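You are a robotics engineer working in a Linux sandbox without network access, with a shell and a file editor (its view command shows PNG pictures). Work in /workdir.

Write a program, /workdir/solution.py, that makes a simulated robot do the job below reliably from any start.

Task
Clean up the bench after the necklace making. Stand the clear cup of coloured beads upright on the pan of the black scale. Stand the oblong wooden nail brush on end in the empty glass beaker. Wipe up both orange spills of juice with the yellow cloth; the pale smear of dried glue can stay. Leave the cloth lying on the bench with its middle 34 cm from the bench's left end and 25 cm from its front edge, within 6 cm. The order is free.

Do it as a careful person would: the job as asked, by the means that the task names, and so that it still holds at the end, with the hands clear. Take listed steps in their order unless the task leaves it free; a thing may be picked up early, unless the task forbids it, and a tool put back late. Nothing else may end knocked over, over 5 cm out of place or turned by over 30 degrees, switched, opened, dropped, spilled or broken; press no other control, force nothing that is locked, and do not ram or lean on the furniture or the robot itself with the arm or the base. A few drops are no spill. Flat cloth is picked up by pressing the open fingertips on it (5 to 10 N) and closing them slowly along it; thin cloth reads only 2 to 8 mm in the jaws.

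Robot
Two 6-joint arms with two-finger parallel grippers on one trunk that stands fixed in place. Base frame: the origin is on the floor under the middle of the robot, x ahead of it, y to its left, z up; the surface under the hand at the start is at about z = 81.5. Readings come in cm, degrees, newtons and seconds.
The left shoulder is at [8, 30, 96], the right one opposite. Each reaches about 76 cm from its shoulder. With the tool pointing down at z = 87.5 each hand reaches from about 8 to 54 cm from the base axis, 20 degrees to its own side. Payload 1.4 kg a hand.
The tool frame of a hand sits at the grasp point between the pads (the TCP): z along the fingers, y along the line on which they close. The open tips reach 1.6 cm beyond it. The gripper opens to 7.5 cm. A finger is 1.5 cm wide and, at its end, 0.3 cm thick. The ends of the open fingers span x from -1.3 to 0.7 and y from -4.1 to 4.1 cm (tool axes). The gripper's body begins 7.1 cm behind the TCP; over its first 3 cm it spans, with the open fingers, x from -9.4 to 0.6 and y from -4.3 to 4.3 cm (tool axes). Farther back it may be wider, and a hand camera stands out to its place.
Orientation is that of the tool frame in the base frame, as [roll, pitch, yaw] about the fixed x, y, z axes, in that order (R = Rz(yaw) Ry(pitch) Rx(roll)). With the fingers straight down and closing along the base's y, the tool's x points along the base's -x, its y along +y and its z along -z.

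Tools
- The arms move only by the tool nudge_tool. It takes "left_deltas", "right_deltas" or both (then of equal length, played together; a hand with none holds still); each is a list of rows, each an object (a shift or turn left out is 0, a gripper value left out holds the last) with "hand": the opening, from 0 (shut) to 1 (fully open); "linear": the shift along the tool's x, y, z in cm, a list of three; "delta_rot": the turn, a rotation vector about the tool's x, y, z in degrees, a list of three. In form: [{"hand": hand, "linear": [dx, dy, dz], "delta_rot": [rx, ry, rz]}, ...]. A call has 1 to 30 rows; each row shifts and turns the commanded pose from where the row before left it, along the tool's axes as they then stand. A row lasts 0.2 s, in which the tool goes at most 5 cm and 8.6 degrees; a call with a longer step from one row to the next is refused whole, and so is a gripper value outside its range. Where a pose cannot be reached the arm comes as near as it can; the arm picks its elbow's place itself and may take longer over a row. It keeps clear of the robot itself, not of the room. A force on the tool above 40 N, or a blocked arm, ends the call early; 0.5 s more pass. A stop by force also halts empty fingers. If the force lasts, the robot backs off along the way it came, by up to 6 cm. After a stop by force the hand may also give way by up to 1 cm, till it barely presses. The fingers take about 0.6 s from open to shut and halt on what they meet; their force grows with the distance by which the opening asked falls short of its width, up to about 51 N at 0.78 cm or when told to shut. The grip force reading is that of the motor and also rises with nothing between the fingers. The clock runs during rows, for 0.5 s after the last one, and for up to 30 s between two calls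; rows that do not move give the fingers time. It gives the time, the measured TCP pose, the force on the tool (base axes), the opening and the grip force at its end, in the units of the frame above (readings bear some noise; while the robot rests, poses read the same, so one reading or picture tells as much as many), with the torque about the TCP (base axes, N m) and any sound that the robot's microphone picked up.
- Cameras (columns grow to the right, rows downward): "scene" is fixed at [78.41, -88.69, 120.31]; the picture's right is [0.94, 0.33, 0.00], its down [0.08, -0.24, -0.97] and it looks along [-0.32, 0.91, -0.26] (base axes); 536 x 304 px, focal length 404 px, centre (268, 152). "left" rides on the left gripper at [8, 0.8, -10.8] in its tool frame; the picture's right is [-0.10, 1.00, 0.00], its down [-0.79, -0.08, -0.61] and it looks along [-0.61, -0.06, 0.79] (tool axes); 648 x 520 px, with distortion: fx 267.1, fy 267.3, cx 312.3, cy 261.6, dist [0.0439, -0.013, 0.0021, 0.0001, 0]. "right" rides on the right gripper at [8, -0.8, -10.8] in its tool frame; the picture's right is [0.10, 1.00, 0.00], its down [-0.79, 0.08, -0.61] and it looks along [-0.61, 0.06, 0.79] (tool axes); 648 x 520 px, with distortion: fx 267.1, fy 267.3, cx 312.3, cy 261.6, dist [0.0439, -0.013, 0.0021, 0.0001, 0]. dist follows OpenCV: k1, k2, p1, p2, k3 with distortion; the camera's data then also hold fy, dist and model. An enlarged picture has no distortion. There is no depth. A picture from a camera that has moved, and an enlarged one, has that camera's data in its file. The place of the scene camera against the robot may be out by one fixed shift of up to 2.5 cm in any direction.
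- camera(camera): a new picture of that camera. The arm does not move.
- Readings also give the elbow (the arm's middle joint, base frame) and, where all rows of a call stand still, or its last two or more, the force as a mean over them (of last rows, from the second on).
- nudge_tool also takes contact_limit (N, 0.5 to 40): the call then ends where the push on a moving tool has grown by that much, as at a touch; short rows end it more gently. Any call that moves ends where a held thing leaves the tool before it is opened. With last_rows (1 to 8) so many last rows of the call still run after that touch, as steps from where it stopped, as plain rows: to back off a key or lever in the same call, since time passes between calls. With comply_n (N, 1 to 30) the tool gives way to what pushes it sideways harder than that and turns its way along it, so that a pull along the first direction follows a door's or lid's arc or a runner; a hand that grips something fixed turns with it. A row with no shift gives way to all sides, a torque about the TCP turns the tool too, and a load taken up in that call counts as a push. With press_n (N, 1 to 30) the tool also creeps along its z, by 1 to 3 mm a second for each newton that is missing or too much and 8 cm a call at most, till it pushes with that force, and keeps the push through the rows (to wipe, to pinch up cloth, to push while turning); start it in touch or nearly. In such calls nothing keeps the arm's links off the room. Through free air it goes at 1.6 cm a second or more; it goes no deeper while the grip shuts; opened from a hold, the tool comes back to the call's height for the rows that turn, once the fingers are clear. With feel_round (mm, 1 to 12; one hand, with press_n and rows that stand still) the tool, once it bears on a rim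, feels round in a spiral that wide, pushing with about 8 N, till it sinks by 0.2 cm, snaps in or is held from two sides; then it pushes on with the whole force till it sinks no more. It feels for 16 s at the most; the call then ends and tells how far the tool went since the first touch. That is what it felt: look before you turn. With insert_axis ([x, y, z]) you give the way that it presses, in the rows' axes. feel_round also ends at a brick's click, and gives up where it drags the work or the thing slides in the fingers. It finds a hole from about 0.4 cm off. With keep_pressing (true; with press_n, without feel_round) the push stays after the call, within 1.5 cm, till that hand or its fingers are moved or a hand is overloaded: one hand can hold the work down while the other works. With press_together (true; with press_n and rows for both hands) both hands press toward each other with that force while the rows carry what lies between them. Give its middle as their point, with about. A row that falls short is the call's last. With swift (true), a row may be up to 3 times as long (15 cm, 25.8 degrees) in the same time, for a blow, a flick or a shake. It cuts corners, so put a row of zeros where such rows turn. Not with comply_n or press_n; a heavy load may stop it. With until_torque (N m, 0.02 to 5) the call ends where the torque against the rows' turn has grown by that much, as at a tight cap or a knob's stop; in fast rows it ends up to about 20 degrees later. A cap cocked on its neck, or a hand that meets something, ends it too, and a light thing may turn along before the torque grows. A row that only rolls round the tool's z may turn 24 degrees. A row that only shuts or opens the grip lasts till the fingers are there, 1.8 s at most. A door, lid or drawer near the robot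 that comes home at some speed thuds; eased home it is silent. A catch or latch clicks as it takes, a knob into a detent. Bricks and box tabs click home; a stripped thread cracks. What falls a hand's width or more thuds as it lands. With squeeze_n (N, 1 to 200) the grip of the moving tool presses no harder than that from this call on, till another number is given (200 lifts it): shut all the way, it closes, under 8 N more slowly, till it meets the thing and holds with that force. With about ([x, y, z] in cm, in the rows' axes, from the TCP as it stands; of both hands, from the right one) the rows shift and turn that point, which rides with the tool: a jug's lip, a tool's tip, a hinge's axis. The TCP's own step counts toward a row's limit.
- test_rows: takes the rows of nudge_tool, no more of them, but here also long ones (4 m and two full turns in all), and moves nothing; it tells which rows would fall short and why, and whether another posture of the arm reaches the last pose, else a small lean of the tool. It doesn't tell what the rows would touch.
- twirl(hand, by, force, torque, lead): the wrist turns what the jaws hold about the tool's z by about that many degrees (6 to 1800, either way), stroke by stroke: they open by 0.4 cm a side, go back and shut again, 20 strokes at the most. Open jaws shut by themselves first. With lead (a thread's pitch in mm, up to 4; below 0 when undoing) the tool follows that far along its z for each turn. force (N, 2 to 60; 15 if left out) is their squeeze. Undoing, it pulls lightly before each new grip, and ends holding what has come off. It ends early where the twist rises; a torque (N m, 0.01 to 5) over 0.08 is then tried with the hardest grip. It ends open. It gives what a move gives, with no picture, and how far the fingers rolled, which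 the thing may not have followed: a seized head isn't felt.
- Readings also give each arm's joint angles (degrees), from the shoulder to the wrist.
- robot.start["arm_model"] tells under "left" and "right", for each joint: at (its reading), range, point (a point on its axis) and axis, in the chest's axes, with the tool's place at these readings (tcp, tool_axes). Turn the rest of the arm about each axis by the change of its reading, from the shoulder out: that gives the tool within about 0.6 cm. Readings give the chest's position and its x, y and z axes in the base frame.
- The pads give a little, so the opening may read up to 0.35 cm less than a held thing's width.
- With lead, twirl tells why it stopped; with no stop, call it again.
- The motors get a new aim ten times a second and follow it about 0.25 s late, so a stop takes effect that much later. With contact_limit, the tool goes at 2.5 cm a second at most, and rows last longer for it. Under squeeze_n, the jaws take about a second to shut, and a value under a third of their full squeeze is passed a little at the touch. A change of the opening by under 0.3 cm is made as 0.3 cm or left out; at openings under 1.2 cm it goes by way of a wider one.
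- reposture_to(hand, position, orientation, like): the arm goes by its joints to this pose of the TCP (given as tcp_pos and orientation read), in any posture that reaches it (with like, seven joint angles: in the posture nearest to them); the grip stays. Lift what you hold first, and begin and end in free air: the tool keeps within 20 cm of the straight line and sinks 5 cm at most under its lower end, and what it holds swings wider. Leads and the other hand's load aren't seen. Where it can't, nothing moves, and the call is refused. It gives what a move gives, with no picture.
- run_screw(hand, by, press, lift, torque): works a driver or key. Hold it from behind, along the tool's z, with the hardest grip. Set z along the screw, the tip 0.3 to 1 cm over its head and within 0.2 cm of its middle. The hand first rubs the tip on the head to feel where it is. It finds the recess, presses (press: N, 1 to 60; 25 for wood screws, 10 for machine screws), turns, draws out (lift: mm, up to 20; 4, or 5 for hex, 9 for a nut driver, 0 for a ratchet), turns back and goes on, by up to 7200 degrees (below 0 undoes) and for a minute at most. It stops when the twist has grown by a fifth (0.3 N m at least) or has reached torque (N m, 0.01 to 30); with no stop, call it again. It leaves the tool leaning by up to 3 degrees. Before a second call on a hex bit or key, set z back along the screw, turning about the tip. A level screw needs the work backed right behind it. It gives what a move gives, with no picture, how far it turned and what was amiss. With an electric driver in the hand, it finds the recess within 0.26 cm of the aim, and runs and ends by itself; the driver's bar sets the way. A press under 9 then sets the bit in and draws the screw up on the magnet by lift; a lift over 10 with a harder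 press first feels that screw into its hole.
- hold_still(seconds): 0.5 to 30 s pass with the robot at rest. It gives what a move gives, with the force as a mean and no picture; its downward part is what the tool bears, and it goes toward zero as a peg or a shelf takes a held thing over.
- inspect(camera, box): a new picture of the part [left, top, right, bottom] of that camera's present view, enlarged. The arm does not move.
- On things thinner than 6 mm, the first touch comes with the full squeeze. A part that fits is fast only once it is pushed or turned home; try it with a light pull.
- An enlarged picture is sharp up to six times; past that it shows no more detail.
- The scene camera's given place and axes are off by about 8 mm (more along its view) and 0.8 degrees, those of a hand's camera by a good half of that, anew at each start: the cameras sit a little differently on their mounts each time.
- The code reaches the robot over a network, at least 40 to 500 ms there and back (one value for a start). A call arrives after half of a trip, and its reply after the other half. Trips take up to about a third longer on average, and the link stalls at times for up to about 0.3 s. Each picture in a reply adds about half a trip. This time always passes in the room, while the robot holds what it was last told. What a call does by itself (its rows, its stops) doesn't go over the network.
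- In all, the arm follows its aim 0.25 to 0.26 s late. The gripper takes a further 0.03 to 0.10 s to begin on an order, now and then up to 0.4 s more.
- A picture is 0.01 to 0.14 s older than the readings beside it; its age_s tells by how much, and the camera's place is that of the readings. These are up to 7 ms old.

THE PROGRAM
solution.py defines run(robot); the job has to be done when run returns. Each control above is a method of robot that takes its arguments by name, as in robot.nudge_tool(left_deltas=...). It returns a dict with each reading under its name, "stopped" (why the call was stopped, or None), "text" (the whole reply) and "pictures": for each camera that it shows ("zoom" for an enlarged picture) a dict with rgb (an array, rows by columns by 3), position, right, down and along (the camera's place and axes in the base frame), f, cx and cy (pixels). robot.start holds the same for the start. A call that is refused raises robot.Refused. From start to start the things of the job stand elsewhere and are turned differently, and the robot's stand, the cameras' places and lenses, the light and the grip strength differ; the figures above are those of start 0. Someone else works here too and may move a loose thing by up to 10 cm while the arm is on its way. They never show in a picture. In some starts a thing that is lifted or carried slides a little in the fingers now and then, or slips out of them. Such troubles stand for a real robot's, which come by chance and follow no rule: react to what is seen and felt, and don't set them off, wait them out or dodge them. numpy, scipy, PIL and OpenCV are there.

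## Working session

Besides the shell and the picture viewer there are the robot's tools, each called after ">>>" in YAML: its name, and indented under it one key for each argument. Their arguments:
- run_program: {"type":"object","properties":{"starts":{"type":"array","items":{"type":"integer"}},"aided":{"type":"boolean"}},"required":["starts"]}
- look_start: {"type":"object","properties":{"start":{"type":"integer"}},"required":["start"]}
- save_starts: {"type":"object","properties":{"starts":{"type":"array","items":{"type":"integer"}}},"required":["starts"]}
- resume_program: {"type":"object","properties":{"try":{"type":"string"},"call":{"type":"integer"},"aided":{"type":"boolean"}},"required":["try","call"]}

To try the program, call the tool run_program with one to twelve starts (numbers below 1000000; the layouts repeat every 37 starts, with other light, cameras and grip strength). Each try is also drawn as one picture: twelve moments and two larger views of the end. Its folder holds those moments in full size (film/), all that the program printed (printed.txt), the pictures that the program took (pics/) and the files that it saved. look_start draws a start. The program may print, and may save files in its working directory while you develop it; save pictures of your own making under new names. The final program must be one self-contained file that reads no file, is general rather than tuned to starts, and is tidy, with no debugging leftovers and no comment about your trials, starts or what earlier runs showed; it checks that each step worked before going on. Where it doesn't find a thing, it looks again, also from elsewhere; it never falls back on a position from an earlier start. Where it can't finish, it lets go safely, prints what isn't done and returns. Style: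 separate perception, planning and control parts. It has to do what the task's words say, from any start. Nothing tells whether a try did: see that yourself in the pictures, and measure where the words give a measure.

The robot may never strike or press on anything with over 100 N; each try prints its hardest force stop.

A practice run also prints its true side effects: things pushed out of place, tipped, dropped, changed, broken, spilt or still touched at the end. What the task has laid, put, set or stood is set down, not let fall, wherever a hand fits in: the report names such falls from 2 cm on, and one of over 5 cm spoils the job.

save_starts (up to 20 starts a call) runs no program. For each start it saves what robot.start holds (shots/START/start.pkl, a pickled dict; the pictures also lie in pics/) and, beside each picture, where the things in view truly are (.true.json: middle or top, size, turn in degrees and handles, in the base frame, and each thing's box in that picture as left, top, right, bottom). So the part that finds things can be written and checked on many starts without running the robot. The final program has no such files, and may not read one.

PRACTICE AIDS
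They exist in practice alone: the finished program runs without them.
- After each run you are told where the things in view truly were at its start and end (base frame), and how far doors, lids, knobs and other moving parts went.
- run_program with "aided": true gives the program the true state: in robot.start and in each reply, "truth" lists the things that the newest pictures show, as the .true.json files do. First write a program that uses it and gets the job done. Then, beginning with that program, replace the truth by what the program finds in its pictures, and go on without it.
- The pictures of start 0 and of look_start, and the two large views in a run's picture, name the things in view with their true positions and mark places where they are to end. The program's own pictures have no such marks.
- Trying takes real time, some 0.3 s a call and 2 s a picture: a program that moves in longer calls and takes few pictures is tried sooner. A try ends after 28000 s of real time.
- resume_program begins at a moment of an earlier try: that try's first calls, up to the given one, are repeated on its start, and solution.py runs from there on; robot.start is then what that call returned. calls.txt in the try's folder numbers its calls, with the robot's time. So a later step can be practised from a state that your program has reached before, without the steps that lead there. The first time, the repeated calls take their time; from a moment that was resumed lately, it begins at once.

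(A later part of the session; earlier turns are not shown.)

```bash
cd /workdir; cat src/p2b_finders.py
```

```text
# ======================================================================================
# Perception: finding the things
# ======================================================================================

def band(value, low, high, soft):
    return ramp(value, low - soft, low) * ramp(value, high + soft, high)


def is_bench(view):
    return ramp(view.saturation, 0.16, 0.10) * ramp(view.value, 0.5, 0.65)


def is_orange(view):
    """The colour shared by the juice and the wooden things."""
    return band(view.hue, 16, 32, 5) * ramp(view.saturation, 0.16, 0.34) * ramp(view.value, 0.1, 0.25)


def is_wood(view):
    """For close views, where pale bristles show beside the wood."""
    return band(view.hue, 16, 32, 5) * ramp(view.saturation, 0.25, 0.45) * ramp(view.value, 0.08, 0.2)


def is_juice(view):
    """Plywood and dried glue are yellower than this."""
    return is_orange(view) * ramp(view.hue, 34.5, 31.5)


def is_cloth(view):
    """Yellow where it is dry, and a deeper orange than the juice where it is wet."""
    return np.maximum(band(view.hue, 37, 52, 5) * ramp(view.saturation, 0.35, 0.55),
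                      band(view.hue, 24, 40, 4) * ramp(view.saturation, 0.55, 0.65))


def is_card(view):
    return band(view.hue, 328, 348, 8) * ramp(view.saturation, 0.12, 0.25) * ramp(view.value, 0.4, 0.6)


def is_black(view):
    return ramp(view.value, 0.72, 0.52) * ramp(view.saturation * view.value, 0.16, 0.10)


def is_bead(hue):
    def feature(view):
        return (band((view.hue - hue + 180) % 360, 167, 193, 8)
                * ramp(view.saturation, 0.17, 0.33) * ramp(view.value, 0.1, 0.2))
    return feature


def log_value(view):
    return np.log(view.value + 0.1)


DARK = np.log(0.55)   # a `log_value` below this is much darker than the bench


def without_lines(image, radius):
    """The image without its thin dark lines, and without its thin light ones."""
    return [cv2.morphologyEx(image, way, disc(radius)) for way in (cv2.MORPH_CLOSE, cv2.MORPH_OPEN)]


def is_glass_edge(view):
    """A thin colourless line: darker than what is behind it, or lighter where that is dark."""
    image = log_value(view)
    closed, opened = without_lines(image, 4)
    return (ramp(np.maximum(closed - image, (image - opened) * (opened < DARK)), 0.12, 0.45)
            * ramp(cv2.blur(view.saturation * view.value, (7, 7)), 0.3, 0.15))


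def is_bristly(view):
    """Fine streaks and specks, in brightness or in colour."""
    specks = sum(np.subtract(*without_lines(image, 3)) for image in (log_value(view), view.saturation))
    return ramp(cv2.blur(specks, (5, 5)), 0.04, 0.12)


def top_view(views, feature, grid, z):
    """A feature's mean over the views at the height z, near views counting more, and its weight."""
    points = grid.points(z)
    total, weight = np.zeros((2, *grid.shape), np.float32)
    for view in views:
        pixels = view.project(points)
        share = sample(view.free, pixels) * 900 / np.sum((points - view.camera.p) ** 2, axis=-1)
        total += share * sample(feature(view), pixels)
        weight += share
    return total / (weight + 1e-3), weight


def local_mean(image, kernel):
    kernel = kernel.astype(np.float32)
    return cv2.filter2D(image, -1, kernel / kernel.sum(), borderType=cv2.BORDER_CONSTANT)


def peaks(score, grid, z, count, apart):
    """The places of the highest scores, with their cells, best first."""
    score, points = score.copy(), grid.points(z)
    for _ in range(count):
        cell = np.unravel_index(score.argmax(), score.shape)
        yield points[cell], cell
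        score[level_distance(points, points[cell]) < apart] = -np.inf


def rectangles(image, grid, length, width, count):
    """Where a rectangle best fills the image's bright parts: (x, y, heading) and the score."""
    headings, scores = np.arange(0, 180, 10), []
    for angle in headings:
        local = np.abs(grid.offsets(0.6 * length + 3) @ rot(Z, angle)[:2, :2])
        beyond = np.maximum(local[..., 0] - length / 2, local[..., 1] - width / 2)
        scores.append(local_mean(image, beyond < -0.2)
                      - 0.6 * local_mean(image, (beyond > 0.8) & (beyond < 2.2)))
    best, which = np.max(scores, axis=0), np.argmax(scores, axis=0)
    return [(np.array([*point[:2], headings[which[cell]]]), best[cell])
            for point, cell in peaks(best, grid, 0, count, width)]


def circle(radius, z=0.0, count=36):
    return radius * heading(np.arange(count) * 360 / count) + z * Z


def rounded_block(length, width, bottom, top, corner, edge):
    """Surface points of a block with rounded upright corners and rounded top and bottom edges."""
    around = heading(np.arange(16) * 22.5 + 11.25)
    centres = np.sign(around) * [length / 2 - corner, width / 2 - corner, 0]
    levels = [(edge, bottom), (0.3 * edge, bottom + 0.3 * edge), (0, bottom + edge),
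              (0, top - edge), (0.3 * edge, top - 0.3 * edge), (edge, top)]
    return np.concatenate([centres + (corner - inset) * around + z * Z for inset, z in levels])


def falling_edge(profile):
    return profile[:, :-6] - profile[:, 6:]


def any_edge(profile):
    return 4 * np.abs(falling_edge(profile))


def glass_edge(profile):
    wide = np.pad(profile, ((0, 0), (5, 5)), mode="edge")
    line, (darker, lighter) = wide[:, 8:-8], np.sort([wide[:, :-16], wide[:, 16:]], axis=0)
    return 2.5 * np.maximum(darker - line, (line - lighter) * (darker < DARK))


OUTLINE_SAMPLES = 80


def fit_outline(view, parts, guess, spread, feature, response):
    """Moves convex parts till their outlines lie on the edges in a picture.

    `parts(values)` gives their points. Returns the values, the share of the outline in view that
    found an edge, and the share of it that was in view.
    """
    image, values = feature(view), np.array(guess, float)
    for reach in (1.1, 0.7, 0.45, 0.3):
        matches = [match_outline(view, image, points, reach, response) for points in parts(values)]
        weights = np.concatenate([match[-1] for match in matches])
        if weights.sum() < 8:
            return values, 0.0, 0.0

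        def errors(trial):
            return np.concatenate([
                np.sum((view.project(blend @ points) - targets) * normals, axis=1)
                for points, (blend, targets, normals, _) in zip(parts(trial), matches)])

        noise = 0.6 + 4 * reach
        values = least_squares(lambda trial: np.append(
            weights * np.arcsinh(errors(trial) / noise * 2), (trial - guess) / spread),
            values, x_scale=spread, max_nfev=8).x
    found = weights * (np.abs(errors(values)) < 2.0)
    return values, found.mean(), len(found) / OUTLINE_SAMPLES / len(matches)


def match_outline(view, image, points, reach, response):
    """For spots along a convex part's outline, the strongest edge within `reach` cm across it."""
    pixels = view.project(points)
    hull = cv2.convexHull(pixels.astype(np.float32), returnPoints=False)[:, 0]
    sides = pixels[np.roll(hull, -1)] - pixels[hull]
    run = np.append(0, np.cumsum(np.linalg.norm(sides, axis=1) + 1e-6))
    position = np.interp(np.linspace(0, run[-1], OUTLINE_SAMPLES, endpoint=False), run,
                         np.arange(len(run)))
    side, part = position.astype(int), (position % 1)[:, None]
    pick = np.eye(len(points))
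    blend = (1 - part) * pick[hull[side]] + part * pick[np.roll(hull, -1)[side]]
    spots, normals = view.project(blend @ points), unit(sides[side, ::-1] * [1, -1] + 1e-9)
    width = max(reach * view.matrix[0, 0] / np.linalg.norm(points.mean(axis=0) - view.camera.p), 2.5)
    steps = np.arange(-int(2 * width) - 3, int(2 * width) + 4) / 2
    across = spots[:, None] + steps[:, None] * normals[:, None]
    strength = response(sample(image, across))
    best = (strength * np.exp(-0.5 * (steps[3:-3] / width) ** 2)).argmax(axis=1)
    targets = spots + steps[3 + best, None] * normals
    weights = ramp(strength[np.arange(len(best)), best], 0.1, 0.4)
    seen = sample(view.free, across).min(axis=1) > 0.5
    return blend[seen], targets[seen], normals[seen], weights[seen]


def on_bench(values):
    """The pose of a thing from x, y, heading and, if given, a rise over the bench's given height."""
    rise = values[3] if len(values) > 3 else 0.0
    return Pose(at_height(values, BENCH_Z + rise), rot(Z, values[2]))


def clearest(views, point, reach, count=3):
    """The views that show the surroundings of a point largest and least hidden."""
    around = point + np.concatenate([circle(reach, count=12), circle(reach / 2, count=6)])
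    return sorted(views, key=lambda view: -view.sees(around).mean() ** 3
                  / np.linalg.norm(point - view.camera.p))[:count]


def find_bench(views, grid):
    """The x of the bench's front edge and the y of its left end."""
    bare, weight = top_view(views, is_bench, grid, BENCH_Z)
    seen = (weight > 0.05).astype(np.float32)

    def step(rows, axis, sense):
        profile = (bare * seen)[rows].sum(axis=1 - axis) / (seen[rows].sum(axis=1 - axis) + 5)
        known = seen[rows].sum(axis=1 - axis) > 10
        cells = int(3 / grid.cell)
        ahead = np.convolve(profile, np.repeat([sense, -sense], cells) / cells, "same")
        ahead *= np.convolve(known, np.ones(2 * cells), "same") == 2 * cells
        strong = np.flatnonzero(ahead > max(0.35, 0.6 * ahead.max()))
        if not len(strong):
            return None
        outermost = strong[0] if sense > 0 else strong[-1]
        near = np.arange(len(ahead))[max(outermost - cells, 0):outermost + cells]
        return near[ahead[near].argmax()] - 0.5

    front = step(slice(None), 0, 1)
    if front is None:
        return None
    left = step(slice(int(front + 1 / grid.cell), int(front + 30 / grid.cell)), 1, -1)
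    return None if left is None else grid.place([front, left], BENCH_Z)


def find_scale(views, grid):
    """The pose of the scale; its x runs along the long side, away from the display."""
    black, _ = top_view(views, is_black, grid, BENCH_Z + SCALE_HEIGHT)
    (guess, score), = rectangles(black, grid, SCALE_LENGTH, SCALE_WIDTH, 1)
    if score < 0.5:
        return None
    body = rounded_block(SCALE_LENGTH, SCALE_WIDTH, 0, SCALE_HEIGHT, 1.5, 0.1)
    fits = [fit_outline(view, lambda v: [on_bench(v).apply(body)], guess, np.array([1.0, 1.0, 6.0]),
                        is_black, falling_edge) for view in clearest(views, on_bench(guess).p, 11)]
    good = [values for values, found, seen in fits if found > 0.45 and seen > 0.5]
    if not good:
        return None
    values = np.median(good, axis=0)
    ends = [[(sign * x, y, 0) for x in (6.5, 7.5, 8.5, 9.5) for y in (-2, -1, 0, 1, 2)]
            for sign in (1, -1)]
    ahead, behind = grid.read(black, on_bench(values).apply(ends)).mean(axis=1)
    return on_bench(values + [0, 0, 180 * (ahead < behind)])


def scale_is_at(view, scale):
    """Whether each side of the scale that is in view has black within it and none beyond."""
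    half, black = np.array([SCALE_LENGTH, SCALE_WIDTH, 0]) / 2, is_black(view)
    for outward in (X, Y, -X, -Y):
        side = half * (outward + np.outer(np.linspace(-0.8, 0.8, 17), np.cross(Z, outward)))
        pairs = scale.apply([side + step * outward + SCALE_HEIGHT * Z for step in (-3, 3)])
        within, beyond = sample(black, view.project(pairs))
        seen = view.sees(pairs).min(axis=0) > 0.5
        if seen.sum() > 5 and np.mean((within - beyond)[seen]) < 0.25:
            return False
    return True


def find_cup(views, grid, floor=BENCH_Z):
    """The middle of the cup's foot: where red, yellow and blue beads lie side by side."""
    level = floor + 0.7 * BEAD_LEVEL
    within = np.linalg.norm(grid.offsets(3), axis=-1) < 3
    colours = [top_view(views, is_bead(hue), grid, level)[0] for hue in (0, 48, 220)]
    score = np.cbrt(np.prod([local_mean(c, within).clip(0, 0.12) for c in colours], axis=0))
    (point, cell), = peaks(score, grid, level, 1, 0)
    if score[cell] < 0.055:
        return None
    points = grid.points(level)
    for _ in range(3):
        weight = np.sum(colours, axis=0) * (level_distance(points, point) < 4)
        point = np.tensordot(weight, points, 2) / weight.sum()
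    rim = circle(CUP_RIM_RADIUS - 0.07, CUP_HEIGHT)
    wall = np.concatenate([circle(CUP_FOOT_RADIUS, 0.1), rim])
    values, _, _ = fit_outline(
        clearest(views, point + 3 * Z, 4)[0],
        lambda v: [at_height(v, floor) + part for part in (wall, rim)],
        point[:2], np.array([0.3, 0.3]), log_value, any_edge)
    return at_height(values, floor)


BEAKER_RIM = circle(BEAKER_RADIUS - 0.03)


def find_beaker(views, grid, cup=None):
    """The middle of the beaker's rim. Its height is judged from its size in the picture."""
    beside = np.abs(np.linalg.norm(grid.offsets(5.5), axis=-1) - BEAKER_RADIUS)
    rims = []
    for z in BENCH_Z + BEAKER_HEIGHT + np.array([0, 1.2, -1.2]):
        edges = cv2.dilate(top_view(views, is_glass_edge, grid, z)[0], disc(0.4 / grid.cell))
        score = local_mean(edges, beside < 0.25) - local_mean(edges, np.abs(beside - 1.4) < 0.3)
        if cup is not None:
            score[level_distance(grid.points(z), cup) < 4] = 0
        rims += [fit_rim(clearest(views, point, 4), point) for point, _ in peaks(score, grid, z, 3, 2)]
    share, middle = max(rims, key=lambda rim: rim[0])
    return middle if share > 0.5 else None


def fit_rim(views, guess):
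    """How well a rim near the guess shows in these views on average, and its middle in the best."""
    fits = [fit_outline(view, lambda v: [v + BEAKER_RIM], guess, np.array([1.0, 1.0, 0.25]),
                        log_value, glass_edge) for view in views]
    shares = [found * min(seen / 0.75, 1) * (np.linalg.norm(middle - guess) < 2)
              for middle, found, seen in fits]
    return np.mean(shares), fits[np.argmax(shares)][0]


def beaker_is_at(view, beaker):
    """Whether the part of the rim that should be in view shows there."""
    *_, found = match_outline(view, log_value(view), beaker + BEAKER_RIM, 0.75, glass_edge)
    return len(found) < 6 or found.mean() > 0.55


def shows_wood_in(views, beaker):
    """Whether the views agree that the end of something wooden stands within the beaker's rim."""
    grid = Grid.around(beaker, BEAKER_RADIUS, 0.2)
    wood, _ = top_view(clearest(views, beaker, 4, 4), is_orange, grid, beaker[2] - 0.8)
    end = local_mean(wood, np.linalg.norm(grid.offsets(0.8), axis=-1) < 0.8)
    return end[level_distance(grid.points(0), beaker) < BEAKER_RADIUS - 0.7].max() > 0.7


BRUSH_WOOD = rounded_block(BRUSH_LENGTH, BRUSH_WIDTH, BRUSH_HEIGHT / 2 - BRUSH_BLOCK,
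                           BRUSH_HEIGHT / 2, 1.3, 0.4)
BRUSH_BODY = rounded_block(BRUSH_LENGTH, BRUSH_WIDTH, -BRUSH_HEIGHT / 2, BRUSH_HEIGHT / 2, 1.3, 0.4)
WOOD_MIDDLE = BRUSH_WOOD.mean(axis=0)
WOOD_CORE = WOOD_MIDDLE + (BRUSH_WOOD - WOOD_MIDDLE) * [0.8, 0.6, 0.3]
BRISTLES = np.array([(x, y, z) for x in np.linspace(-3.3, 3.3, 12) for y in (-0.8, 0, 0.8)
                     for z in (-0.7, -1.3)])


def mean_at(views, feature, points):
    """A feature's mean at some points, over all the views that show them."""
    seen = np.array([view.sees(points) for view in views])
    values = np.array([sample(feature(view), view.project(points)) for view in views])
    return np.sum(seen * values) / (seen.sum() + 1)


def bristle_evidence(views, brush):
    """From 1, if bristles show wherever this pose has them in sight, down to -1 if none do."""
    points, votes = brush.apply(BRISTLES), []
    for view in clearest(views, brush.p, 6):
        pixels, from_behind = view.project(points), brush.local(view.camera.p)[2] > 0
        hidden = from_behind * sample(view.silhouette([brush.apply(BRUSH_WOOD)], 1), pixels)
        votes.append(view.sees(points) * (1 - hidden) * (2 * sample(is_bristly(view), pixels) - 1))
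    return np.mean(votes)


def find_lying_brush(views, grid, expected=None):
    """The lying brush as the jaws will square it: its middle, x along it and z out of its back.

    It may lie on its bristles, on its back, or on one side, where it can lean on the bristles.
    """
    def lying(values):
        axes = rot(X, values[4])
        return on_bench(values).times(Pose(at_height(-axes @ WOOD_MIDDLE, BRUSH_HEIGHT / 2), axes))

    wood, _ = top_view(views, is_orange, grid, BENCH_Z + 2.2)
    guesses = [guess for guess, score in rectangles(wood, grid, BRUSH_LENGTH, BRUSH_WIDTH, 3)
               if score > 0.3]
    if expected is not None:
        guesses += [np.append(expected.apply(WOOD_MIDDLE + step * X)[:2], bearing(expected.R[:, 0]))
                    for step in (0, 1, -1)]
    guesses = [(guess, view) for guess in guesses for view in clearest(views, on_bench(guess).p, 6, 2)]
    best, best_score = None, 0.55
    for (guess, view), roll in product(guesses, (0, 180, 80, -80)):
        on_side = roll % 180 != 0
        values, found, seen = fit_outline(
            view, lambda v: [lying(v).apply(BRUSH_WOOD)], np.append(guess, [0, roll]),
            np.array([1.0, 1.0, 15.0, 0.15, 6.0 if on_side else 0.3]), is_orange, falling_edge)
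        share = found * min(seen / 0.7, 1)
        if share > 0.45 and abs(values[3]) < 1.2:
            score = share + 0.5 * bristle_evidence(views, lying(values)) - 0.12 * on_side
            if score > best_score:
                best, best_score = lying([*values[:3], 0, 90 * round(roll / 90)]), score
    return best


def wooden_columns(views, grid, levels, count):
    """Places where wood shows from every side within each (height, radius) of `levels`."""
    score = np.mean([local_mean(top_view(views, is_orange, grid, BENCH_Z + z)[0],
                                np.linalg.norm(grid.offsets(radius), axis=-1) < radius)
                     for z, radius in levels], axis=0)
    return [point for point, cell in peaks(score, grid, BENCH_Z, count, 2.0) if score[cell] > 0.7]


def bare_back_share(views, brush):
    """How much more plain wood the views show on the brush's back than on its bristle side."""
    face = np.array([(x, y, 0) for x in np.linspace(-3.3, 3.3, 12) for y in (-0.7, 0, 0.7)])
    shares = []
    for sense, z in ((1, BRUSH_HEIGHT / 2), (-1, BRUSH_HEIGHT / 2 - BRUSH_BLOCK)):
        points = brush.apply(face + z * Z)
        weights = [view.sees(points) * max(sense * unit(brush.local(view.camera.p))[2], 0) ** 2
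                   for view in views]
        wood = [sample(is_wood(view), view.project(points)) for view in views]
        shares.append((np.sum(np.multiply(weights, wood)) + 0.7) / (np.sum(weights) + 1))
    return shares[0] - shares[1]


def find_standing_brush(views, grid):
    """The pose of the brush, with x up, if it stands on end: upright or propped on its bristles."""
    def standing(values):
        x, y, yaw, lean, rise = values
        axes = rot(Z, yaw) @ rot(Y, lean - 90)
        upper_part = np.array([x, y, BENCH_Z + 7 + rise])
        return Pose(upper_part - axes @ (WOOD_MIDDLE + 2.2 * X), axes)

    fits = [fit_outline(view, lambda v: [standing(v).apply(BRUSH_WOOD)], [*spot[:2], yaw, 15, 0],
                        np.array([1.0, 1.0, 20.0, 8.0, 0.15]), is_orange, falling_edge)
            for spot in wooden_columns(views, grid, ((8.3, 0.8), (7, 0.8), (5.7, 0.8)), 3)
            for view in clearest(views, spot + 5 * Z, 4, 2) for yaw in range(0, 360, 60)]
    fits = [(found * min(seen / 0.7, 1), values) for values, found, seen in fits]
    share, values = max(fits, key=lambda fit: fit[0], default=(0, None))
    if share < 0.7:
        return None
    if values[3] / 25 + bare_back_share(views, standing(values)) < 0:
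        values = values * [1, 1, 1, -1, 1] + [0, 0, 180, 0, 0]
    return standing(values)


def find_brush(views, grid):
    """The pose of the brush, lying or standing. One view can mistake these, but not all of them."""
    poses = [find(views, grid) for find in (find_lying_brush, find_standing_brush)]
    return max((pose for pose in poses if pose is not None),
               key=lambda pose: mean_at(views, is_orange, pose.apply(WOOD_CORE)), default=None)


def find_held_brush(view, expected, wood):
    """The pose in the tool frame that fits the points `wood`, near the expected one, or None."""
    grasp = expected.inverse()

    def held(values):
        return Pose(grasp.p + values[:3],
                    grasp.R @ Rotation.from_rotvec(values[3:], degrees=True).as_matrix()).inverse()

    upward = grasp.R @ unit(view.tool.R[2] * [1, 0, 1])
    fits = [fit_outline(view, lambda v: [view.tool.apply(held(v).apply(wood))],
                        np.append(slide * upward, swing * Y),
                        np.array([0.5, 0.1, 0.5, 0.7, 5.0, 0.7]), is_wood, falling_edge)
            for swing in (0, 12, -12) for slide in (0, 1, 2)]
    shares = [found * min(seen / 0.4, 1) for _, found, seen in fits]
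    first = next(i for i, share in enumerate(shares) if share > max(shares) - 0.06)
    return held(fits[first][0]) if shares[first] > 0.55 else None


def find_stamp(views, grid):
    """The pose of the stamp, which shows by its wooden knob."""
    knobs = wooden_columns(views, grid, ((6.3, 1.6), (4.8, 1.1), (3.3, 0.7)), 1)
    if not knobs:
        return None
    knob = knobs[0]
    near = Grid.around(knob, 8, 0.25)
    foot = cv2.erode(top_view(views, is_orange, near, BENCH_Z + STAMP_FOOT[2])[0], disc(1))
    headings = np.arange(0, 180, 15)
    spots = np.array([(x, y, 0) for x in (-2.6, -2, 2, 2.6) for y in (-0.8, 0, 0.8)])
    cover = [near.read(foot, knob + spots @ rot(Z, angle).T).mean() for angle in headings]
    return on_bench([*knob[:2], headings[np.argmax(cover)]])


def patches(mask, grid):
    """The connected patches of a mask in a top view, as arrays of points, largest first."""
    count, labels = cv2.connectedComponents(mask.astype(np.uint8))
    return sorted((grid.place(np.argwhere(labels == k), BENCH_Z) for k in range(1, count)),
                  key=len, reverse=True)


def find_spills(views, grid):
    """The points of the two orange puddles. Unlike wood, they blur in a top view above the bench."""
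    low, high = (top_view(views, is_juice, grid, BENCH_Z + z)[0] for z in (0, 2.5))
    flat = local_mean(low ** 3 - high ** 3, np.linalg.norm(grid.offsets(5), axis=-1) < 5)
    wide = cv2.morphologyEx((low > 0.55).astype(np.uint8), cv2.MORPH_OPEN, disc(1.3 / grid.cell))
    spills = sorted((patch for patch in patches(wide, grid) if 7 < len(patch) * grid.cell ** 2 < 45),
                    key=lambda patch: -grid.read(flat, patch).mean())
    return np.concatenate(spills[:2]) if len(spills) >= 2 else None


def find_sheet(views, grid, feature, z):
    """The points of the bench that a large flat thing of one colour covers."""
    mask = (top_view(views, feature, grid, z)[0] > 0.5).astype(np.uint8)
    found = patches(cv2.morphologyEx(mask, cv2.MORPH_CLOSE, disc(0.7 / grid.cell)), grid)
    return found[0] if found and len(found[0]) * grid.cell ** 2 > 50 else None


def find_cloth(views, grid):
    return find_sheet(views, grid, is_cloth, BENCH_Z + 0.4)


def find_card(views, grid):
    return find_sheet(views, grid, is_card, BENCH_Z)


def warmth(view):
    """How far the colour leans from grey towards orange; pink does not count."""
    red, green, blue = cv2.split(cv2.GaussianBlur(view.balanced, (0, 0), 0.7))
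    return np.minimum(red - blue, 3 * (green - blue) + 0.05) / (red + blue + 0.1)


def find_juice(view, grid, cloth, spills, earlier):
    """The points that show juice, and those of `earlier` that the cloth or anything else hides.

    Specks that the cloth has smeared about are as pale as the glue, but much smaller.
    """
    points = grid.points(BENCH_Z)
    plain, weight = top_view([view], is_juice, grid, BENCH_Z)
    tint, _ = top_view([view], warmth, grid, BENCH_Z)
    bare = (weight > 0.05) & (cKDTree(cloth).query(points, distance_upper_bound=1.2)[0] > 1.2)
    tint -= np.median(tint[bare])
    _, labels, stats, _ = cv2.connectedComponentsWithStats((tint > 0.045).astype(np.uint8))
    specks = (tint > 0.08) & (stats[labels, cv2.CC_STAT_AREA] * grid.cell ** 2 < 6)
    near = cKDTree(spills).query(points)[0] < 4
    hidden = grid.read(bare.astype(np.float32), earlier) < 0.5
    return np.concatenate([points[bare & near & (specks | (plain > 0.4))], earlier[hidden]])
```

```bash
cd /workdir; cat src/p5_job.py; cat src/p2a_views.py
```

```text
# ======================================================================================
# The job
# ======================================================================================

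PARKED = np.array([-50, 5, 89, 84, 90, -30.0])
SURVEY = np.array([PARKED, [-15, 0, 94, 84, 90, 0], [20, 0, 94, 84, 90, 0], [50, 5, 89, 84, 90, 20],
                   [45, 22, 66, 76, 90, 0], [10, 20, 70, 80, 90, 0], [-12, 25, 65, 80, 90, 0],
                   [-28, 20, 70, 80, 90, 30]])
SURVEY_SWINGS = (0, 12, -12)   # each new survey looks from other places than the last
ATTEMPTS = 8
SEARCH_REACH = 16.0
HOVER = 1.5                    # a thing is held this high before it is set down


class Moved(Trouble):
    """A thing was found in a new place, so the step needs a new plan."""


class Job:
    def __init__(self, robot):
        link = Link(robot)
        self.arms = {side: Arm(link, side) for side in SIDES}
        self.models = [arm.model for arm in self.arms.values()]
        self.eyes = {}
        self.tries = Counter()
        self.scene = Scene()

    def unfinished(self):
        """What is still to do, in order, each with the step that does it."""
        scene = self.scene
        steps = [("the cup is not on the scale", scene.cup_is_on_pan(), self.cup_to_scale),
                 ("the brush is not in the beaker", scene.brush_in_beaker, self.brush_to_beaker),
                 ("the juice is not wiped up", scene.juice_is_gone(), self.wipe),
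                 ("the cloth is not in its place", scene.cloth_is_in_place(), self.lay_cloth)]
        return {name: step for name, done, step in steps if not done}

    def next_step(self):
        return next((step for step in self.unfinished().values() if self.tries[step] < ATTEMPTS), None)

    def attempt(self, step):
        """Runs a step. Returns whether the scene is still known well enough to go on."""
        self.tries[step] += 1
        try:
            step()
        except Moved as news:
            print(f"Planning anew: {news}.")
        except (Trouble, ValueError) as trouble:
            print(f"Looking again: {trouble}.")
            return False
        return True

    def work(self):
        """Does what is unfinished, with a new survey after each failure and one at the end."""
        while any(self.attempt(self.survey) for _ in SURVEY_SWINGS) and self.next_step():
            while self.next_step() and self.attempt(self.next_step()):
                pass

    # ---- moving about

    def use(self, side):
        """The arm of this side, with the other one out of its way."""
        self.arms[SIDES[side == SIDES[0]]].travel(PARKED, self.scene.obstacles())
        return self.arms[side]

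    def withdraw(self):
        """Puts back what a hand still holds, lifts both hands clear and swings them aside."""
        for arm in self.arms.values():
            if arm.has_load():
                self.put_back(arm)
            elif arm.opening < 3:
                arm.open(3)
            if clearance(arm.model, arm.joints[None], arm.opening, [ANYTHING_ON_BENCH]).min() < 2:
                arm.rise(9)
            arm.travel(PARKED, [ANYTHING_ON_BENCH, *self.scene.obstacles()])
            arm.open(FULL_OPENING)

    # ---- looking

    def tour(self, arm):
        """Pictures of the bench from high above. The first ones also calibrate the arm."""
        views, swing = [], SURVEY_SWINGS[(self.tries[self.survey] - 1) % len(SURVEY_SWINGS)]
        for posture in SURVEY + swing * np.eye(6)[0]:
            arm.travel(posture, [ANYTHING_ON_BENCH])
            views.append(arm.look())
        arm.travel(PARKED, [ANYTHING_ON_BENCH])
        if arm.side not in self.eyes:
            for calibrate in (calibrate_joints, calibrate_mount, calibrate_colour):
                calibrate(arm.model, views)
            self.eyes[arm.side] = views[0]
        return views

    def survey(self):
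        self.withdraw()
        self.perceive([view for arm in self.arms.values() for view in self.tour(arm)])

    def perceive(self, views):
        """Finds everything on the bench. What is not seen keeps its last known place."""
        scene = self.scene
        if scene.corner is None:
            scene.corner = find_bench(views, Grid((8, -70), (85, 85), 0.4))
        if scene.corner is None:
            raise Trouble("the bench's edges were not seen")
        front, left, _ = scene.corner
        grid = Grid((front - 1, -62), (82, left + 1), CLOTH_CELL)
        scene.bare = cKDTree(grid.points(0)[top_view(views, is_bench, grid, BENCH_Z)[0] > 0.6][:, :2])
        for name in ("scale", "cup", "cloth"):
            self.seek(name, views, grid)
        nearby = [] if scene.beaker is None else [Grid.around(scene.beaker, SEARCH_REACH, 0.3)]
        for area in [*nearby, grid]:
            if self.seek("beaker", views, area):
                break
        self.perceive_wood(views, grid)
        if scene.spills is None:
            scene.spills = find_spills(views, Grid((front, -62), (58, left), CLOTH_CELL))
        if scene.card is None:
            scene.card = find_card(views, grid)

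    def perceive_wood(self, views, grid):
        """Finds the brush and the stamp. Both are wooden, so each is hidden once it is known."""
        scene = self.scene
        if scene.brush is not None and scene.beaker is not None:
            grid = Grid.around(np.array([scene.brush.p, scene.beaker]), SEARCH_REACH + 4, 0.3)
        scene.brush_in_beaker = scene.beaker is not None and shows_wood_in(views, scene.beaker)
        scene.stamp = scene.stamp and find_stamp(views, Grid.around(scene.stamp.p, 4, 0.3))
        hide(views, scene.stamp_parts())
        finder = find_lying_brush if scene.stamp is None else find_brush
        scene.brush = None if scene.brush_in_beaker else finder(views, grid)
        hide(views, scene.brush_parts())
        front, left, _ = scene.corner
        scene.stamp = scene.stamp or find_stamp(views, Grid((front, -32), (70, left), 0.3))
        hide(views, scene.stamp_parts())

    def find_brush_again(self, views, grid):
        hide(views, self.scene.stamp_parts())
        if stands(self.scene.brush):
            return find_standing_brush(views, grid)
        return find_lying_brush(views, grid, self.scene.brush)

    def find_standing_cup(self, views, grid):
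        """The cup's foot, on the scale or on the bench."""
        scale = self.scene.scale
        if scale is not None:
            cup = find_cup(views, grid, BENCH_Z + SCALE_HEIGHT)
            half = np.array([SCALE_LENGTH, SCALE_WIDTH]) / 2
            if cup is not None and (np.abs(scale.local(cup)[:2]) < half).all():
                return cup
        return find_cup(views, grid)

    def seek(self, name, views, grid):
        """Whether the pictures show a thing; if so, the scene takes its new place."""
        finders = {"scale": find_scale, "cup": self.find_standing_cup, "brush": self.find_brush_again,
                   "cloth": find_cloth, "beaker": partial(find_beaker, cup=self.scene.cup)}
        found = finders[name](views, grid)
        if found is not None:
            setattr(self.scene, name, found)
        return found is not None

    def require(self, *names):
        for name in names:
            if getattr(self.scene, name) is None:
                raise Trouble(f"no {name} found")

    def place_of(self, name):
        self.require(name)
        thing = getattr(self.scene, name)
        return thing.p if isinstance(thing, Pose) else np.reshape(thing, (-1, 3)).mean(axis=0)

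    def spot(self, name, view):
        """Finds a thing round its last known place in one picture. Returns how far it has moved."""
        before = self.place_of(name)
        if not self.seek(name, [view], Grid.around(before, SEARCH_REACH, 0.2)):
            raise Trouble(f"the {name} is out of sight")
        return level_distance(self.place_of(name), before)

    def look_down_on(self, points):
        side, pose = plan_look(self.eyes.values(), points, self.scene.obstacles())
        arm = self.use(side)
        arm.open(FULL_OPENING)
        arm.travel(pose, self.scene.obstacles())
        return arm.look()

    # ---- taking and setting down

    def close_in(self, arm, name, plan):
        """Brings the open hand to a grasp, looking at the thing on the way and following it."""
        grasp = plan.pick
        arm.open(plan.opening)
        arm.travel(standoff(grasp, plan.approach), self.scene.obstacles())
        for back in (plan.approach, APPROACH / 2):
            arm.settle(standoff(grasp, back), within=0.4)
            moved = self.spot(name, arm.look())
            axes = grasp.times(plan.held).R
            if name == "brush":
                ends = grasp_frame(self.scene.brush, [0, 1]).R
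                axes = ends[np.argmax(ends[:, :, 1] @ axes[:, 1])]
            seen = Pose(self.place_of(name), axes).times(plan.held.inverse())
            if moved > 2.0 or np.linalg.norm(grasp.turn_to(seen)) > 12:
                arm.glide(standoff(grasp, plan.approach))
                raise Moved(f"the {name} has moved")
            grasp = seen
        arm.settle(grasp)
        return grasp

    def take(self, name, plan, points, force, widths):
        """Grips a thing and checks by the opening that it is between the fingers."""
        arm = self.use(plan.side)
        home = self.close_in(arm, name, plan).times(plan.held)
        arm.grip(force)
        if not widths[0] < arm.opening < widths[1]:
            arm.open(plan.opening)
            raise Trouble(f"the fingers did not shut on the {name}")
        arm.load = Load(name, points, plan.held, home, arm.opening, min(plan.opening, arm.opening + 2))
        return arm

    def hover(self, arm, place):
        """Carries the load to just above a pose."""
        goal = place.times(arm.load.held.inverse()).shifted(HOVER * Z)
        arm.carry(goal, self.scene.obstacles(arm.load.name))
        arm.settle(goal, within=0.3)

    def set_down(self, arm):
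        """Lowers the hovering load till it bears on what is under it, lets go and draws back."""
        arm.glide(arm.tool.shifted(-(HOVER + 0.5) * Z), speed=CREEP)
        arm.open(arm.load.release, steps=4)
        arm.glide(standoff(arm.tool, APPROACH))

    def put_back(self, arm):
        """Sets the load down where it was taken or, if no way leads there, right under the hand."""
        try:
            self.hover(arm, arm.load.home)
        except Trouble:
            if not arm.has_load():
                raise
            lowest = arm.tool.apply(arm.carried)[:, 2].min()
            arm.glide(arm.tool.shifted((BENCH_Z + HOVER - lowest) * Z))
        self.set_down(arm)

    # ---- the cup

    def cup_to_scale(self):
        scene = self.scene
        self.require("cup", "scale")
        plan = plan_cup(self.models, scene)
        arm = self.take("cup", plan, CUP_POINTS, 15, (0.15, 1.2))
        place = plan.place.times(plan.held)
        self.hover(arm, place)
        view = arm.look()
        foot = view.tool.times(plan.held).p
        seen = find_cup([view], Grid.around(foot, 8, 0.2), foot[2])
        if seen is None or level_distance(seen, foot) > 2.5:
            raise Trouble("the cup does not hang in the hand as it should")
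        if not scale_is_at(view, scene.scale):
            raise Trouble("the scale is not under the cup")
        self.set_down(arm)
        scene.cup = place.p
        self.spot("cup", arm.look())
        if not scene.cup_is_on_pan():
            raise Trouble("the cup is not on the pan")

    # ---- the brush

    def take_brush(self, plan):
        return self.take("brush", plan, BRUSH_POINTS, 50, (BRUSH_WIDTH - 1.2, BRUSH_WIDTH + 0.6))

    def turn_brush(self):
        """Lays the brush down anew, so that it can be taken by one end."""
        plan = plan_brush_turn(self.models, self.scene)
        arm = self.take_brush(plan)
        place = plan.place.times(plan.held)
        self.hover(arm, place)
        self.set_down(arm)
        self.scene.brush = place
        self.spot("brush", arm.look())

    def brush_to_beaker(self):
        scene = self.scene
        self.require("brush", "beaker")
        plan = plan_brush(self.models, scene)
        if plan is None:
            self.turn_brush()
            plan = plan_brush(self.models, scene)
        if plan is None:
            raise Moved("the brush still lies awkwardly")
        arm = self.take_brush(plan)
        wood = arm.load.home.local(scene.brush.apply(BRUSH_WOOD))
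        arm.glide(arm.tool.shifted(4 * Z))
        self.check_brush(arm, wood)
        self.lower_into_beaker(arm, self.bring_over_beaker(arm, wood))
        scene.brush = None
        scene.brush_in_beaker = shows_wood_in([arm.look()], scene.beaker)
        if not scene.brush_in_beaker:
            raise Trouble("the brush does not show in the beaker")

    def check_brush(self, arm, wood):
        """Measures how the brush sits in the hand now. Returns the picture, with the brush blanked."""
        view = arm.look()
        seen = find_held_brush(view, arm.load.held, wood)
        if seen is None:
            raise Trouble("the brush does not sit in the hand as it should")
        arm.load.held = seen
        hide([view], [view.tool.times(seen).apply(BRUSH_BODY)])
        return view

    def bring_over_beaker(self, arm, wood):
        """Carries the brush till it hangs over the beaker's middle. Returns the pose to lower it to."""
        scene, load = self.scene, arm.load
        for _ in range(ATTEMPTS):
            yaw, lean, score = plan_insertion(arm.model, scene, load.held)
            if score < -0.4:
                raise Trouble("the beaker is out of this hand's reach")
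            surroundings = Prism(upright(scene.beaker), scene.beaker[2], BEAKER_RADIUS + 10)
            arm.travel(peek_at_beaker(arm.model, scene.beaker, yaw, lean, load.held),
                       scene.obstacles("brush") + [surroundings], CARRY)
            held = load.held
            moved = self.spot("beaker", self.check_brush(arm, wood))
            if moved > 1.5 or np.linalg.norm(held.turn_to(load.held)) > 8:
                continue
            held = load.held
            place = hanging_in_beaker(scene.beaker, yaw, lean, held)
            arm.glide(hover_over_beaker(place, held, BRUSH_LENGTH + 1.5), speed=CARRY)
            arm.settle(hover_over_beaker(place, held))
            view = self.check_brush(arm, wood)
            lower_ends = [pose.apply(-BRUSH_LENGTH / 2 * X) for pose in (held, load.held)]
            if beaker_is_at(view, scene.beaker) and np.linalg.norm(np.subtract(*lower_ends)) < 0.7:
                load.held = held
                return place
        raise Trouble("the brush does not come to rest over the beaker")

    def lower_into_beaker(self, arm, place):
        held = arm.load.held
        try:
            for height in (BRUSH_LENGTH - 3.5, 1.5):
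                arm.settle(hover_over_beaker(place, held, height), within=0.3)
            arm.glide(place, speed=CREEP)
        except Trouble:
            if arm.has_load():
                arm.glide(hover_over_beaker(place, held, BRUSH_LENGTH + 2))
            raise
        arm.open(BRUSH_RELEASE)
        arm.draw_back(8, 5)

    # ---- the cloth

    def inspect_cloth(self):
        """Finds where the cloth lies and what is left of the juice."""
        scene = self.scene
        middle = self.place_of("cloth")
        views = [self.look_down_on(np.concatenate([scene.cloth[::40], middle + circle(15, count=24)]))]
        if scene.spills is not None:
            margin = np.concatenate([scene.spills[::20] + step for step in circle(4, count=4)])
            if views[0].sees(margin).min() < 0.5:
                views.append(self.look_down_on(margin))
        if not self.seek("cloth", views, Grid.around(middle, SEARCH_REACH + 14, CLOTH_CELL)):
            raise Trouble("the cloth is out of sight")
        if scene.spills is not None:
            view = views[-1]
            grid = Grid(scene.spills.min(axis=0) - 4, scene.spills.max(axis=0) + 4, JUICE_CELL)
            cloth = find_cloth([view], Grid.around(middle, SEARCH_REACH + 14, CLOTH_CELL))
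            hide([view], scene.brush_parts() + scene.stamp_parts() + scene.cup_parts())
            scene.juice = find_juice(view, grid, scene.cloth if cloth is None else cloth, scene.spills,
                                     scene.spills if scene.juice is None else scene.juice)

    def drag_cloth(self, way):
        """Pinches the cloth at the first point of a way, takes it along the rest and lets go."""
        scene = self.scene
        side, (pinch, *poses) = plan_drag(self.models, scene, way)
        arm = self.use(side)
        arm.open(PINCH_OPENING)
        arm.travel(standoff(pinch, APPROACH), scene.obstacles())
        arm.settle(standoff(pinch, APPROACH / 2), within=0.6)
        view = arm.look()
        around = way[0] + circle(2.0, count=12)
        if sample(is_cloth(view), view.project(around))[view.sees(around) > 0.5].mean() < 0.7:
            arm.glide(standoff(pinch, APPROACH))
            self.inspect_cloth()
            raise Moved("the cloth is not under the fingers")
        arm.settle(pinch.shifted(0.8 * Z), within=0.4)
        arm.pinch()
        if arm.opening < 0.12:
            raise Trouble("the fingers did not catch the cloth")
        arm.load = Load("cloth", np.array([1.6 * Z]), upright([0, 0, 0]), pinch.shifted(Z),
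                        arm.opening, PINCH_OPENING)
        arm.settle(pinch.shifted(1.2 * Z), within=0.5)
        arm.glide(*poses, speed=WIPE)
        arm.open(PINCH_OPENING)
        arm.glide(standoff(poses[-1], APPROACH))
        scene.cloth = scene.cloth + (scene.cloth_goal() - self.place_of("cloth"))
        self.inspect_cloth()

    def look_at_beaker(self):
        self.spot("beaker", self.look_down_on(self.scene.beaker + circle(6, count=12)))

    def slide_beaker_aside(self):
        """Cradles the beaker's foot between the open fingers' edges and slides it off the juice."""
        self.look_at_beaker()
        side, start, end = plan_push(self.models, self.scene)
        arm = self.use(side)
        arm.open(PUSH_OPENING)
        arm.travel(standoff(start, APPROACH), self.scene.obstacles())
        arm.settle(standoff(start, APPROACH), within=0.4)
        arm.settle(start, within=0.4)
        arm.glide(end, speed=CREEP)
        clear = end.shifted(2 * unit(start.p - end.p))
        arm.glide(clear, standoff(clear, APPROACH))
        self.scene.beaker = self.scene.beaker + end.p - start.p - 1.5 * unit(end.p - start.p)
        self.look_at_beaker()
        if self.scene.beaker_is_on_juice():
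            raise Moved("the beaker is still on the juice")

    def wipe(self):
        self.require("spills")
        if self.scene.juice is None:
            self.inspect_cloth()
        if not self.scene.juice_is_gone():
            if self.scene.beaker_is_on_juice():
                self.slide_beaker_aside()
            self.drag_cloth(wiping_way(self.scene))

    def lay_cloth(self):
        self.require("cloth")
        self.drag_cloth(laying_way(self.scene))


def run(robot):
    job = Job(robot)
    job.work()
    for name in job.unfinished():
        print(f"Not done: {name}.")


# ======================================================================================
# Perception: pictures and where they were taken from
# ======================================================================================

def sample(image, pixels):
    """Bilinear values of an image at pixel positions (..., 2)."""
    flat = np.asarray(pixels, np.float32).reshape(-1, 2)
    padded = np.resize(flat, (len(flat) // 1000 + 1, 1000, 2))
    values = cv2.remap(image, padded, None, cv2.INTER_LINEAR).reshape(-1, *image.shape[2:])
    return values[:len(flat)].reshape(*pixels.shape[:-1], *image.shape[2:])


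def disc(radius):
    return cv2.getStructuringElement(cv2.MORPH_ELLIPSE, (2 * int(radius) + 1,) * 2)


def ramp(value, zero, one):
    return np.clip((value - zero) / (one - zero), 0, 1).astype(np.float32)


class View:
    """One picture of a hand camera. Its place follows the present calibration of its arm."""

    def __init__(self, picture, model, joints, opening):
        self.model, self.joints, self.opening = model, joints, opening
        self.rgb = picture["rgb"]
        self.hand = [*finger_corners(opening), GRIPPER_BODY]
        self.matrix = np.array([[picture["f"], 0, picture["cx"]],
                                [0, picture.get("fy", picture["f"]), picture["cy"]], [0, 0, 1]])
        self.distortion = np.array(picture.get("dist", np.zeros(5)), float)
        axes = Rotation.from_matrix(np.transpose([picture[k] for k in ("right", "down", "along")]))
        self.mount = model.read_pose(joints).inverse().times(
            Pose(np.array(picture["position"]), axes.as_matrix()))
        self.relocate()
        self.lines = self.straight_edges()

    def relocate(self):
        self.tool = self.model.true_pose(self.joints)
        self.camera = self.tool.times(self.mount.shifted(self.model.camera_shift))
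        self.free = 1 - self.silhouette([self.tool.apply(part) for part in self.hand], 5)
        self.balanced = (self.rgb / self.model.grey).astype(np.float32)
        self.hue, self.saturation, self.value = cv2.split(
            cv2.cvtColor(cv2.GaussianBlur(self.balanced, (0, 0), 0.7), cv2.COLOR_RGB2HSV))

    def sees(self, points):
        return sample(self.free, self.project(points))

    def project(self, points):
        local = self.camera.local(points)
        depth = np.maximum(local[..., 2], 1e-3)
        x, y = np.clip(local[..., 0] / depth, -9, 9), np.clip(local[..., 1] / depth, -9, 9)
        r2 = np.minimum(x * x + y * y, 3.5)
        k1, k2, p1, p2, k3 = self.distortion
        gain = 1 + r2 * (k1 + r2 * (k2 + r2 * k3))
        return np.stack([x * gain + 2 * p1 * x * y + p2 * (r2 + 2 * x * x),
                         y * gain + 2 * p2 * x * y + p1 * (r2 + 2 * y * y)],
                        axis=-1) * np.diag(self.matrix)[:2] + self.matrix[:2, 2]

    def rays(self, pixels):
        """Unit lines of sight in the camera's axes."""
        flat = cv2.undistortPoints(np.reshape(pixels, (-1, 1, 2)).astype(float),
                                   self.matrix, self.distortion)
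        return unit(np.insert(flat, 2, 1, axis=-1)).reshape(*np.shape(pixels)[:-1], 3)

    def onto(self, pixels, z):
        """Where the lines of sight meet the height z; NaN where they do not."""
        rays = self.rays(pixels) @ self.camera.R.T
        fall = np.where(rays[..., 2:] < -0.05, rays[..., 2:], np.nan)
        return self.camera.p + rays * (z - self.camera.p[2]) / fall

    def silhouette(self, parts, margin):
        """Mask of convex parts, each given by its corners, widened by `margin` pixels."""
        mask = np.zeros(self.rgb.shape[:2], np.uint8)
        for corners in parts:
            if self.camera.local(corners)[:, 2].min() > 0.5:
                cv2.fillConvexPoly(mask, cv2.convexHull(self.project(corners).astype(np.int32)), 1)
        return cv2.dilate(mask, disc(margin)).astype(np.float32)

    def straight_edges(self):
        """End pixels of the long straight edges, without those of the hand and the cloth."""
        grey = (255 * (cv2.cvtColor(self.rgb, cv2.COLOR_RGB2GRAY) / 255) ** 0.7).astype(np.uint8)
        found = cv2.createLineSegmentDetector().detect(grey)[0]
        ends = np.zeros((0, 2, 2)) if found is None else found.reshape(-1, 2, 2).astype(float)
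        yellow = cv2.inRange(cv2.cvtColor(self.rgb, cv2.COLOR_RGB2HSV), (17, 140, 50), (29, 255, 255))
        usable = cv2.erode(self.free, disc(10)) * (cv2.dilate(yellow, disc(3)) == 0)
        along = np.linspace(ends[:, 0], ends[:, 1], 7, axis=1)
        return ends[(np.linalg.norm(ends[:, 0] - ends[:, 1], axis=1) > 18)
                    & (sample(usable, along).mean(axis=1) > 0.7)]


def hide(views, parts):
    """Leaves convex parts out of all later searches in these pictures."""
    for view in views:
        view.free = view.free * (1 - view.silhouette(parts, 5))


def calibrate_joints(model, views):
    """Finds an arm's joint offsets: the room's edges must run along the base frame's axes."""
    owner = np.concatenate([np.full(len(view.lines), i) for i, view in enumerate(views)])
    rays = np.concatenate([view.rays(view.lines) @ view.mount.R.T for view in views])
    length = np.concatenate([np.linalg.norm(np.diff(view.lines, axis=1)[:, 0], axis=1)
                             for view in views])
    normals, middles = unit(np.cross(rays[:, 0], rays[:, 1])), unit(rays.sum(axis=1))
    joints = np.array([view.joints for view in views])
    noise = np.radians(0.3) + 0.5 / length
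    spread = np.array([1.0, 3.0, 1.5, 3.5])

    def misfit(guess):
        axes = model.read_pose(joints + np.insert(guess, 1, [0, 0])).R[owner]
        slant = np.einsum("nij,nj->ni", axes, normals)
        aside = np.sqrt(np.maximum(1 - np.einsum("nij,nj->ni", axes, middles) ** 2, 0.04))
        return np.abs(slant / aside).min(axis=1)

    def residuals(guess, width):
        error = misfit(guess) / (noise + np.radians(width))
        return np.append(2 * np.sqrt(1 - np.exp(-error ** 2 / 4) + 1e-9), guess / spread)

    grid = [np.array([0, pitch, 0, roll], float)
            for pitch in np.arange(-7.5, 8, 1.5) for roll in np.arange(-9, 10, 1.5)]
    guess = min(grid, key=lambda g: np.sum(residuals(g, 1.2) ** 2))
    for width in (1.0, 0.4, 0.0):
        guess = least_squares(residuals, guess, args=(width,), max_nfev=30).x
    model.set_offset(np.insert(guess, 1, [0, 0]))
    for view in views:
        view.relocate()


def calibrate_mount(model, views):
    """Finds where the camera sits on the open hand, from the fingertips in its pictures."""
    brightest = np.max([cv2.GaussianBlur(view.rgb.max(axis=2), (3, 3), 0) for view in views], axis=0)
    view = views[-1]
    tips = np.array([(0.5, side * (view.opening / 2 + 0.2), 1.57) for side in (-1, 1)])
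    seen = []
    for column, row in view.project(view.tool.apply(tips)).astype(int):
        patch = brightest[row - 30:row + 45, column - 35:column + 35]
        dark = patch < (np.percentile(patch, 3) + np.median(patch[:10])) / 2
        _, labels, stats, _ = cv2.connectedComponentsWithStats(dark.astype(np.uint8))
        if len(stats) < 2:
            return
        rows, columns = np.nonzero(labels == 1 + stats[1:, cv2.CC_STAT_AREA].argmax())
        end = rows <= rows.min() + 1
        seen.append((columns[end].mean() + column - 35, rows.min() - 0.5 + row - 30))

    def residuals(shift):
        error = view.project(view.tool.apply(tips + model.camera_shift - shift)) - seen
        return np.append(error / 0.7, shift / 0.4)

    fit = least_squares(residuals, np.zeros(3))
    if np.abs(fit.fun).max() < 5:
        model.camera_shift = fit.x
    for view in views:
        view.relocate()


def calibrate_colour(model, views):
    """Takes the bare bench top as the camera's neutral grey."""
    spots = Grid((24, -60), (60, 60), 1.0).points(BENCH_Z)
    colours = np.concatenate([sample(view.rgb, view.project(spots))[view.sees(spots) > 0.5]
                              for view in views]).astype(float)
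    colours = colours[(colours.min(axis=1) > 0.78 * colours.max(axis=1)) & (colours[:, 1] > 70)]
    model.grey = np.median(colours, axis=0)
    for view in views:
        view.relocate()


class Grid:
    """A top view of a rectangle of the bench; rows run along x and columns along y."""

    def __init__(self, low, high, cell):
        self.low, self.cell = np.array(low[:2], float), cell
        self.shape = tuple(np.ceil((np.array(high[:2]) - self.low) / cell).astype(int))

    @classmethod
    def around(cls, points, reach, cell):
        points = np.atleast_2d(points)
        return cls(points.min(axis=0) - reach, points.max(axis=0) + reach, cell)

    def place(self, cells, z):
        return np.insert(self.low + np.asarray(cells) * self.cell, 2, z, axis=-1)

    def points(self, z):
        return self.place(np.moveaxis(np.indices(self.shape), 0, -1), z)

    def read(self, image, points):
        return sample(image, ((points[..., :2] - self.low) / self.cell)[..., ::-1])

    def offsets(self, reach):
        """Level offsets of the cells of a square kernel from its middle."""
        count = int(reach / self.cell) + 1
        return (np.moveaxis(np.indices((2 * count + 1,) * 2), 0, -1) - count) * self.cell
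```

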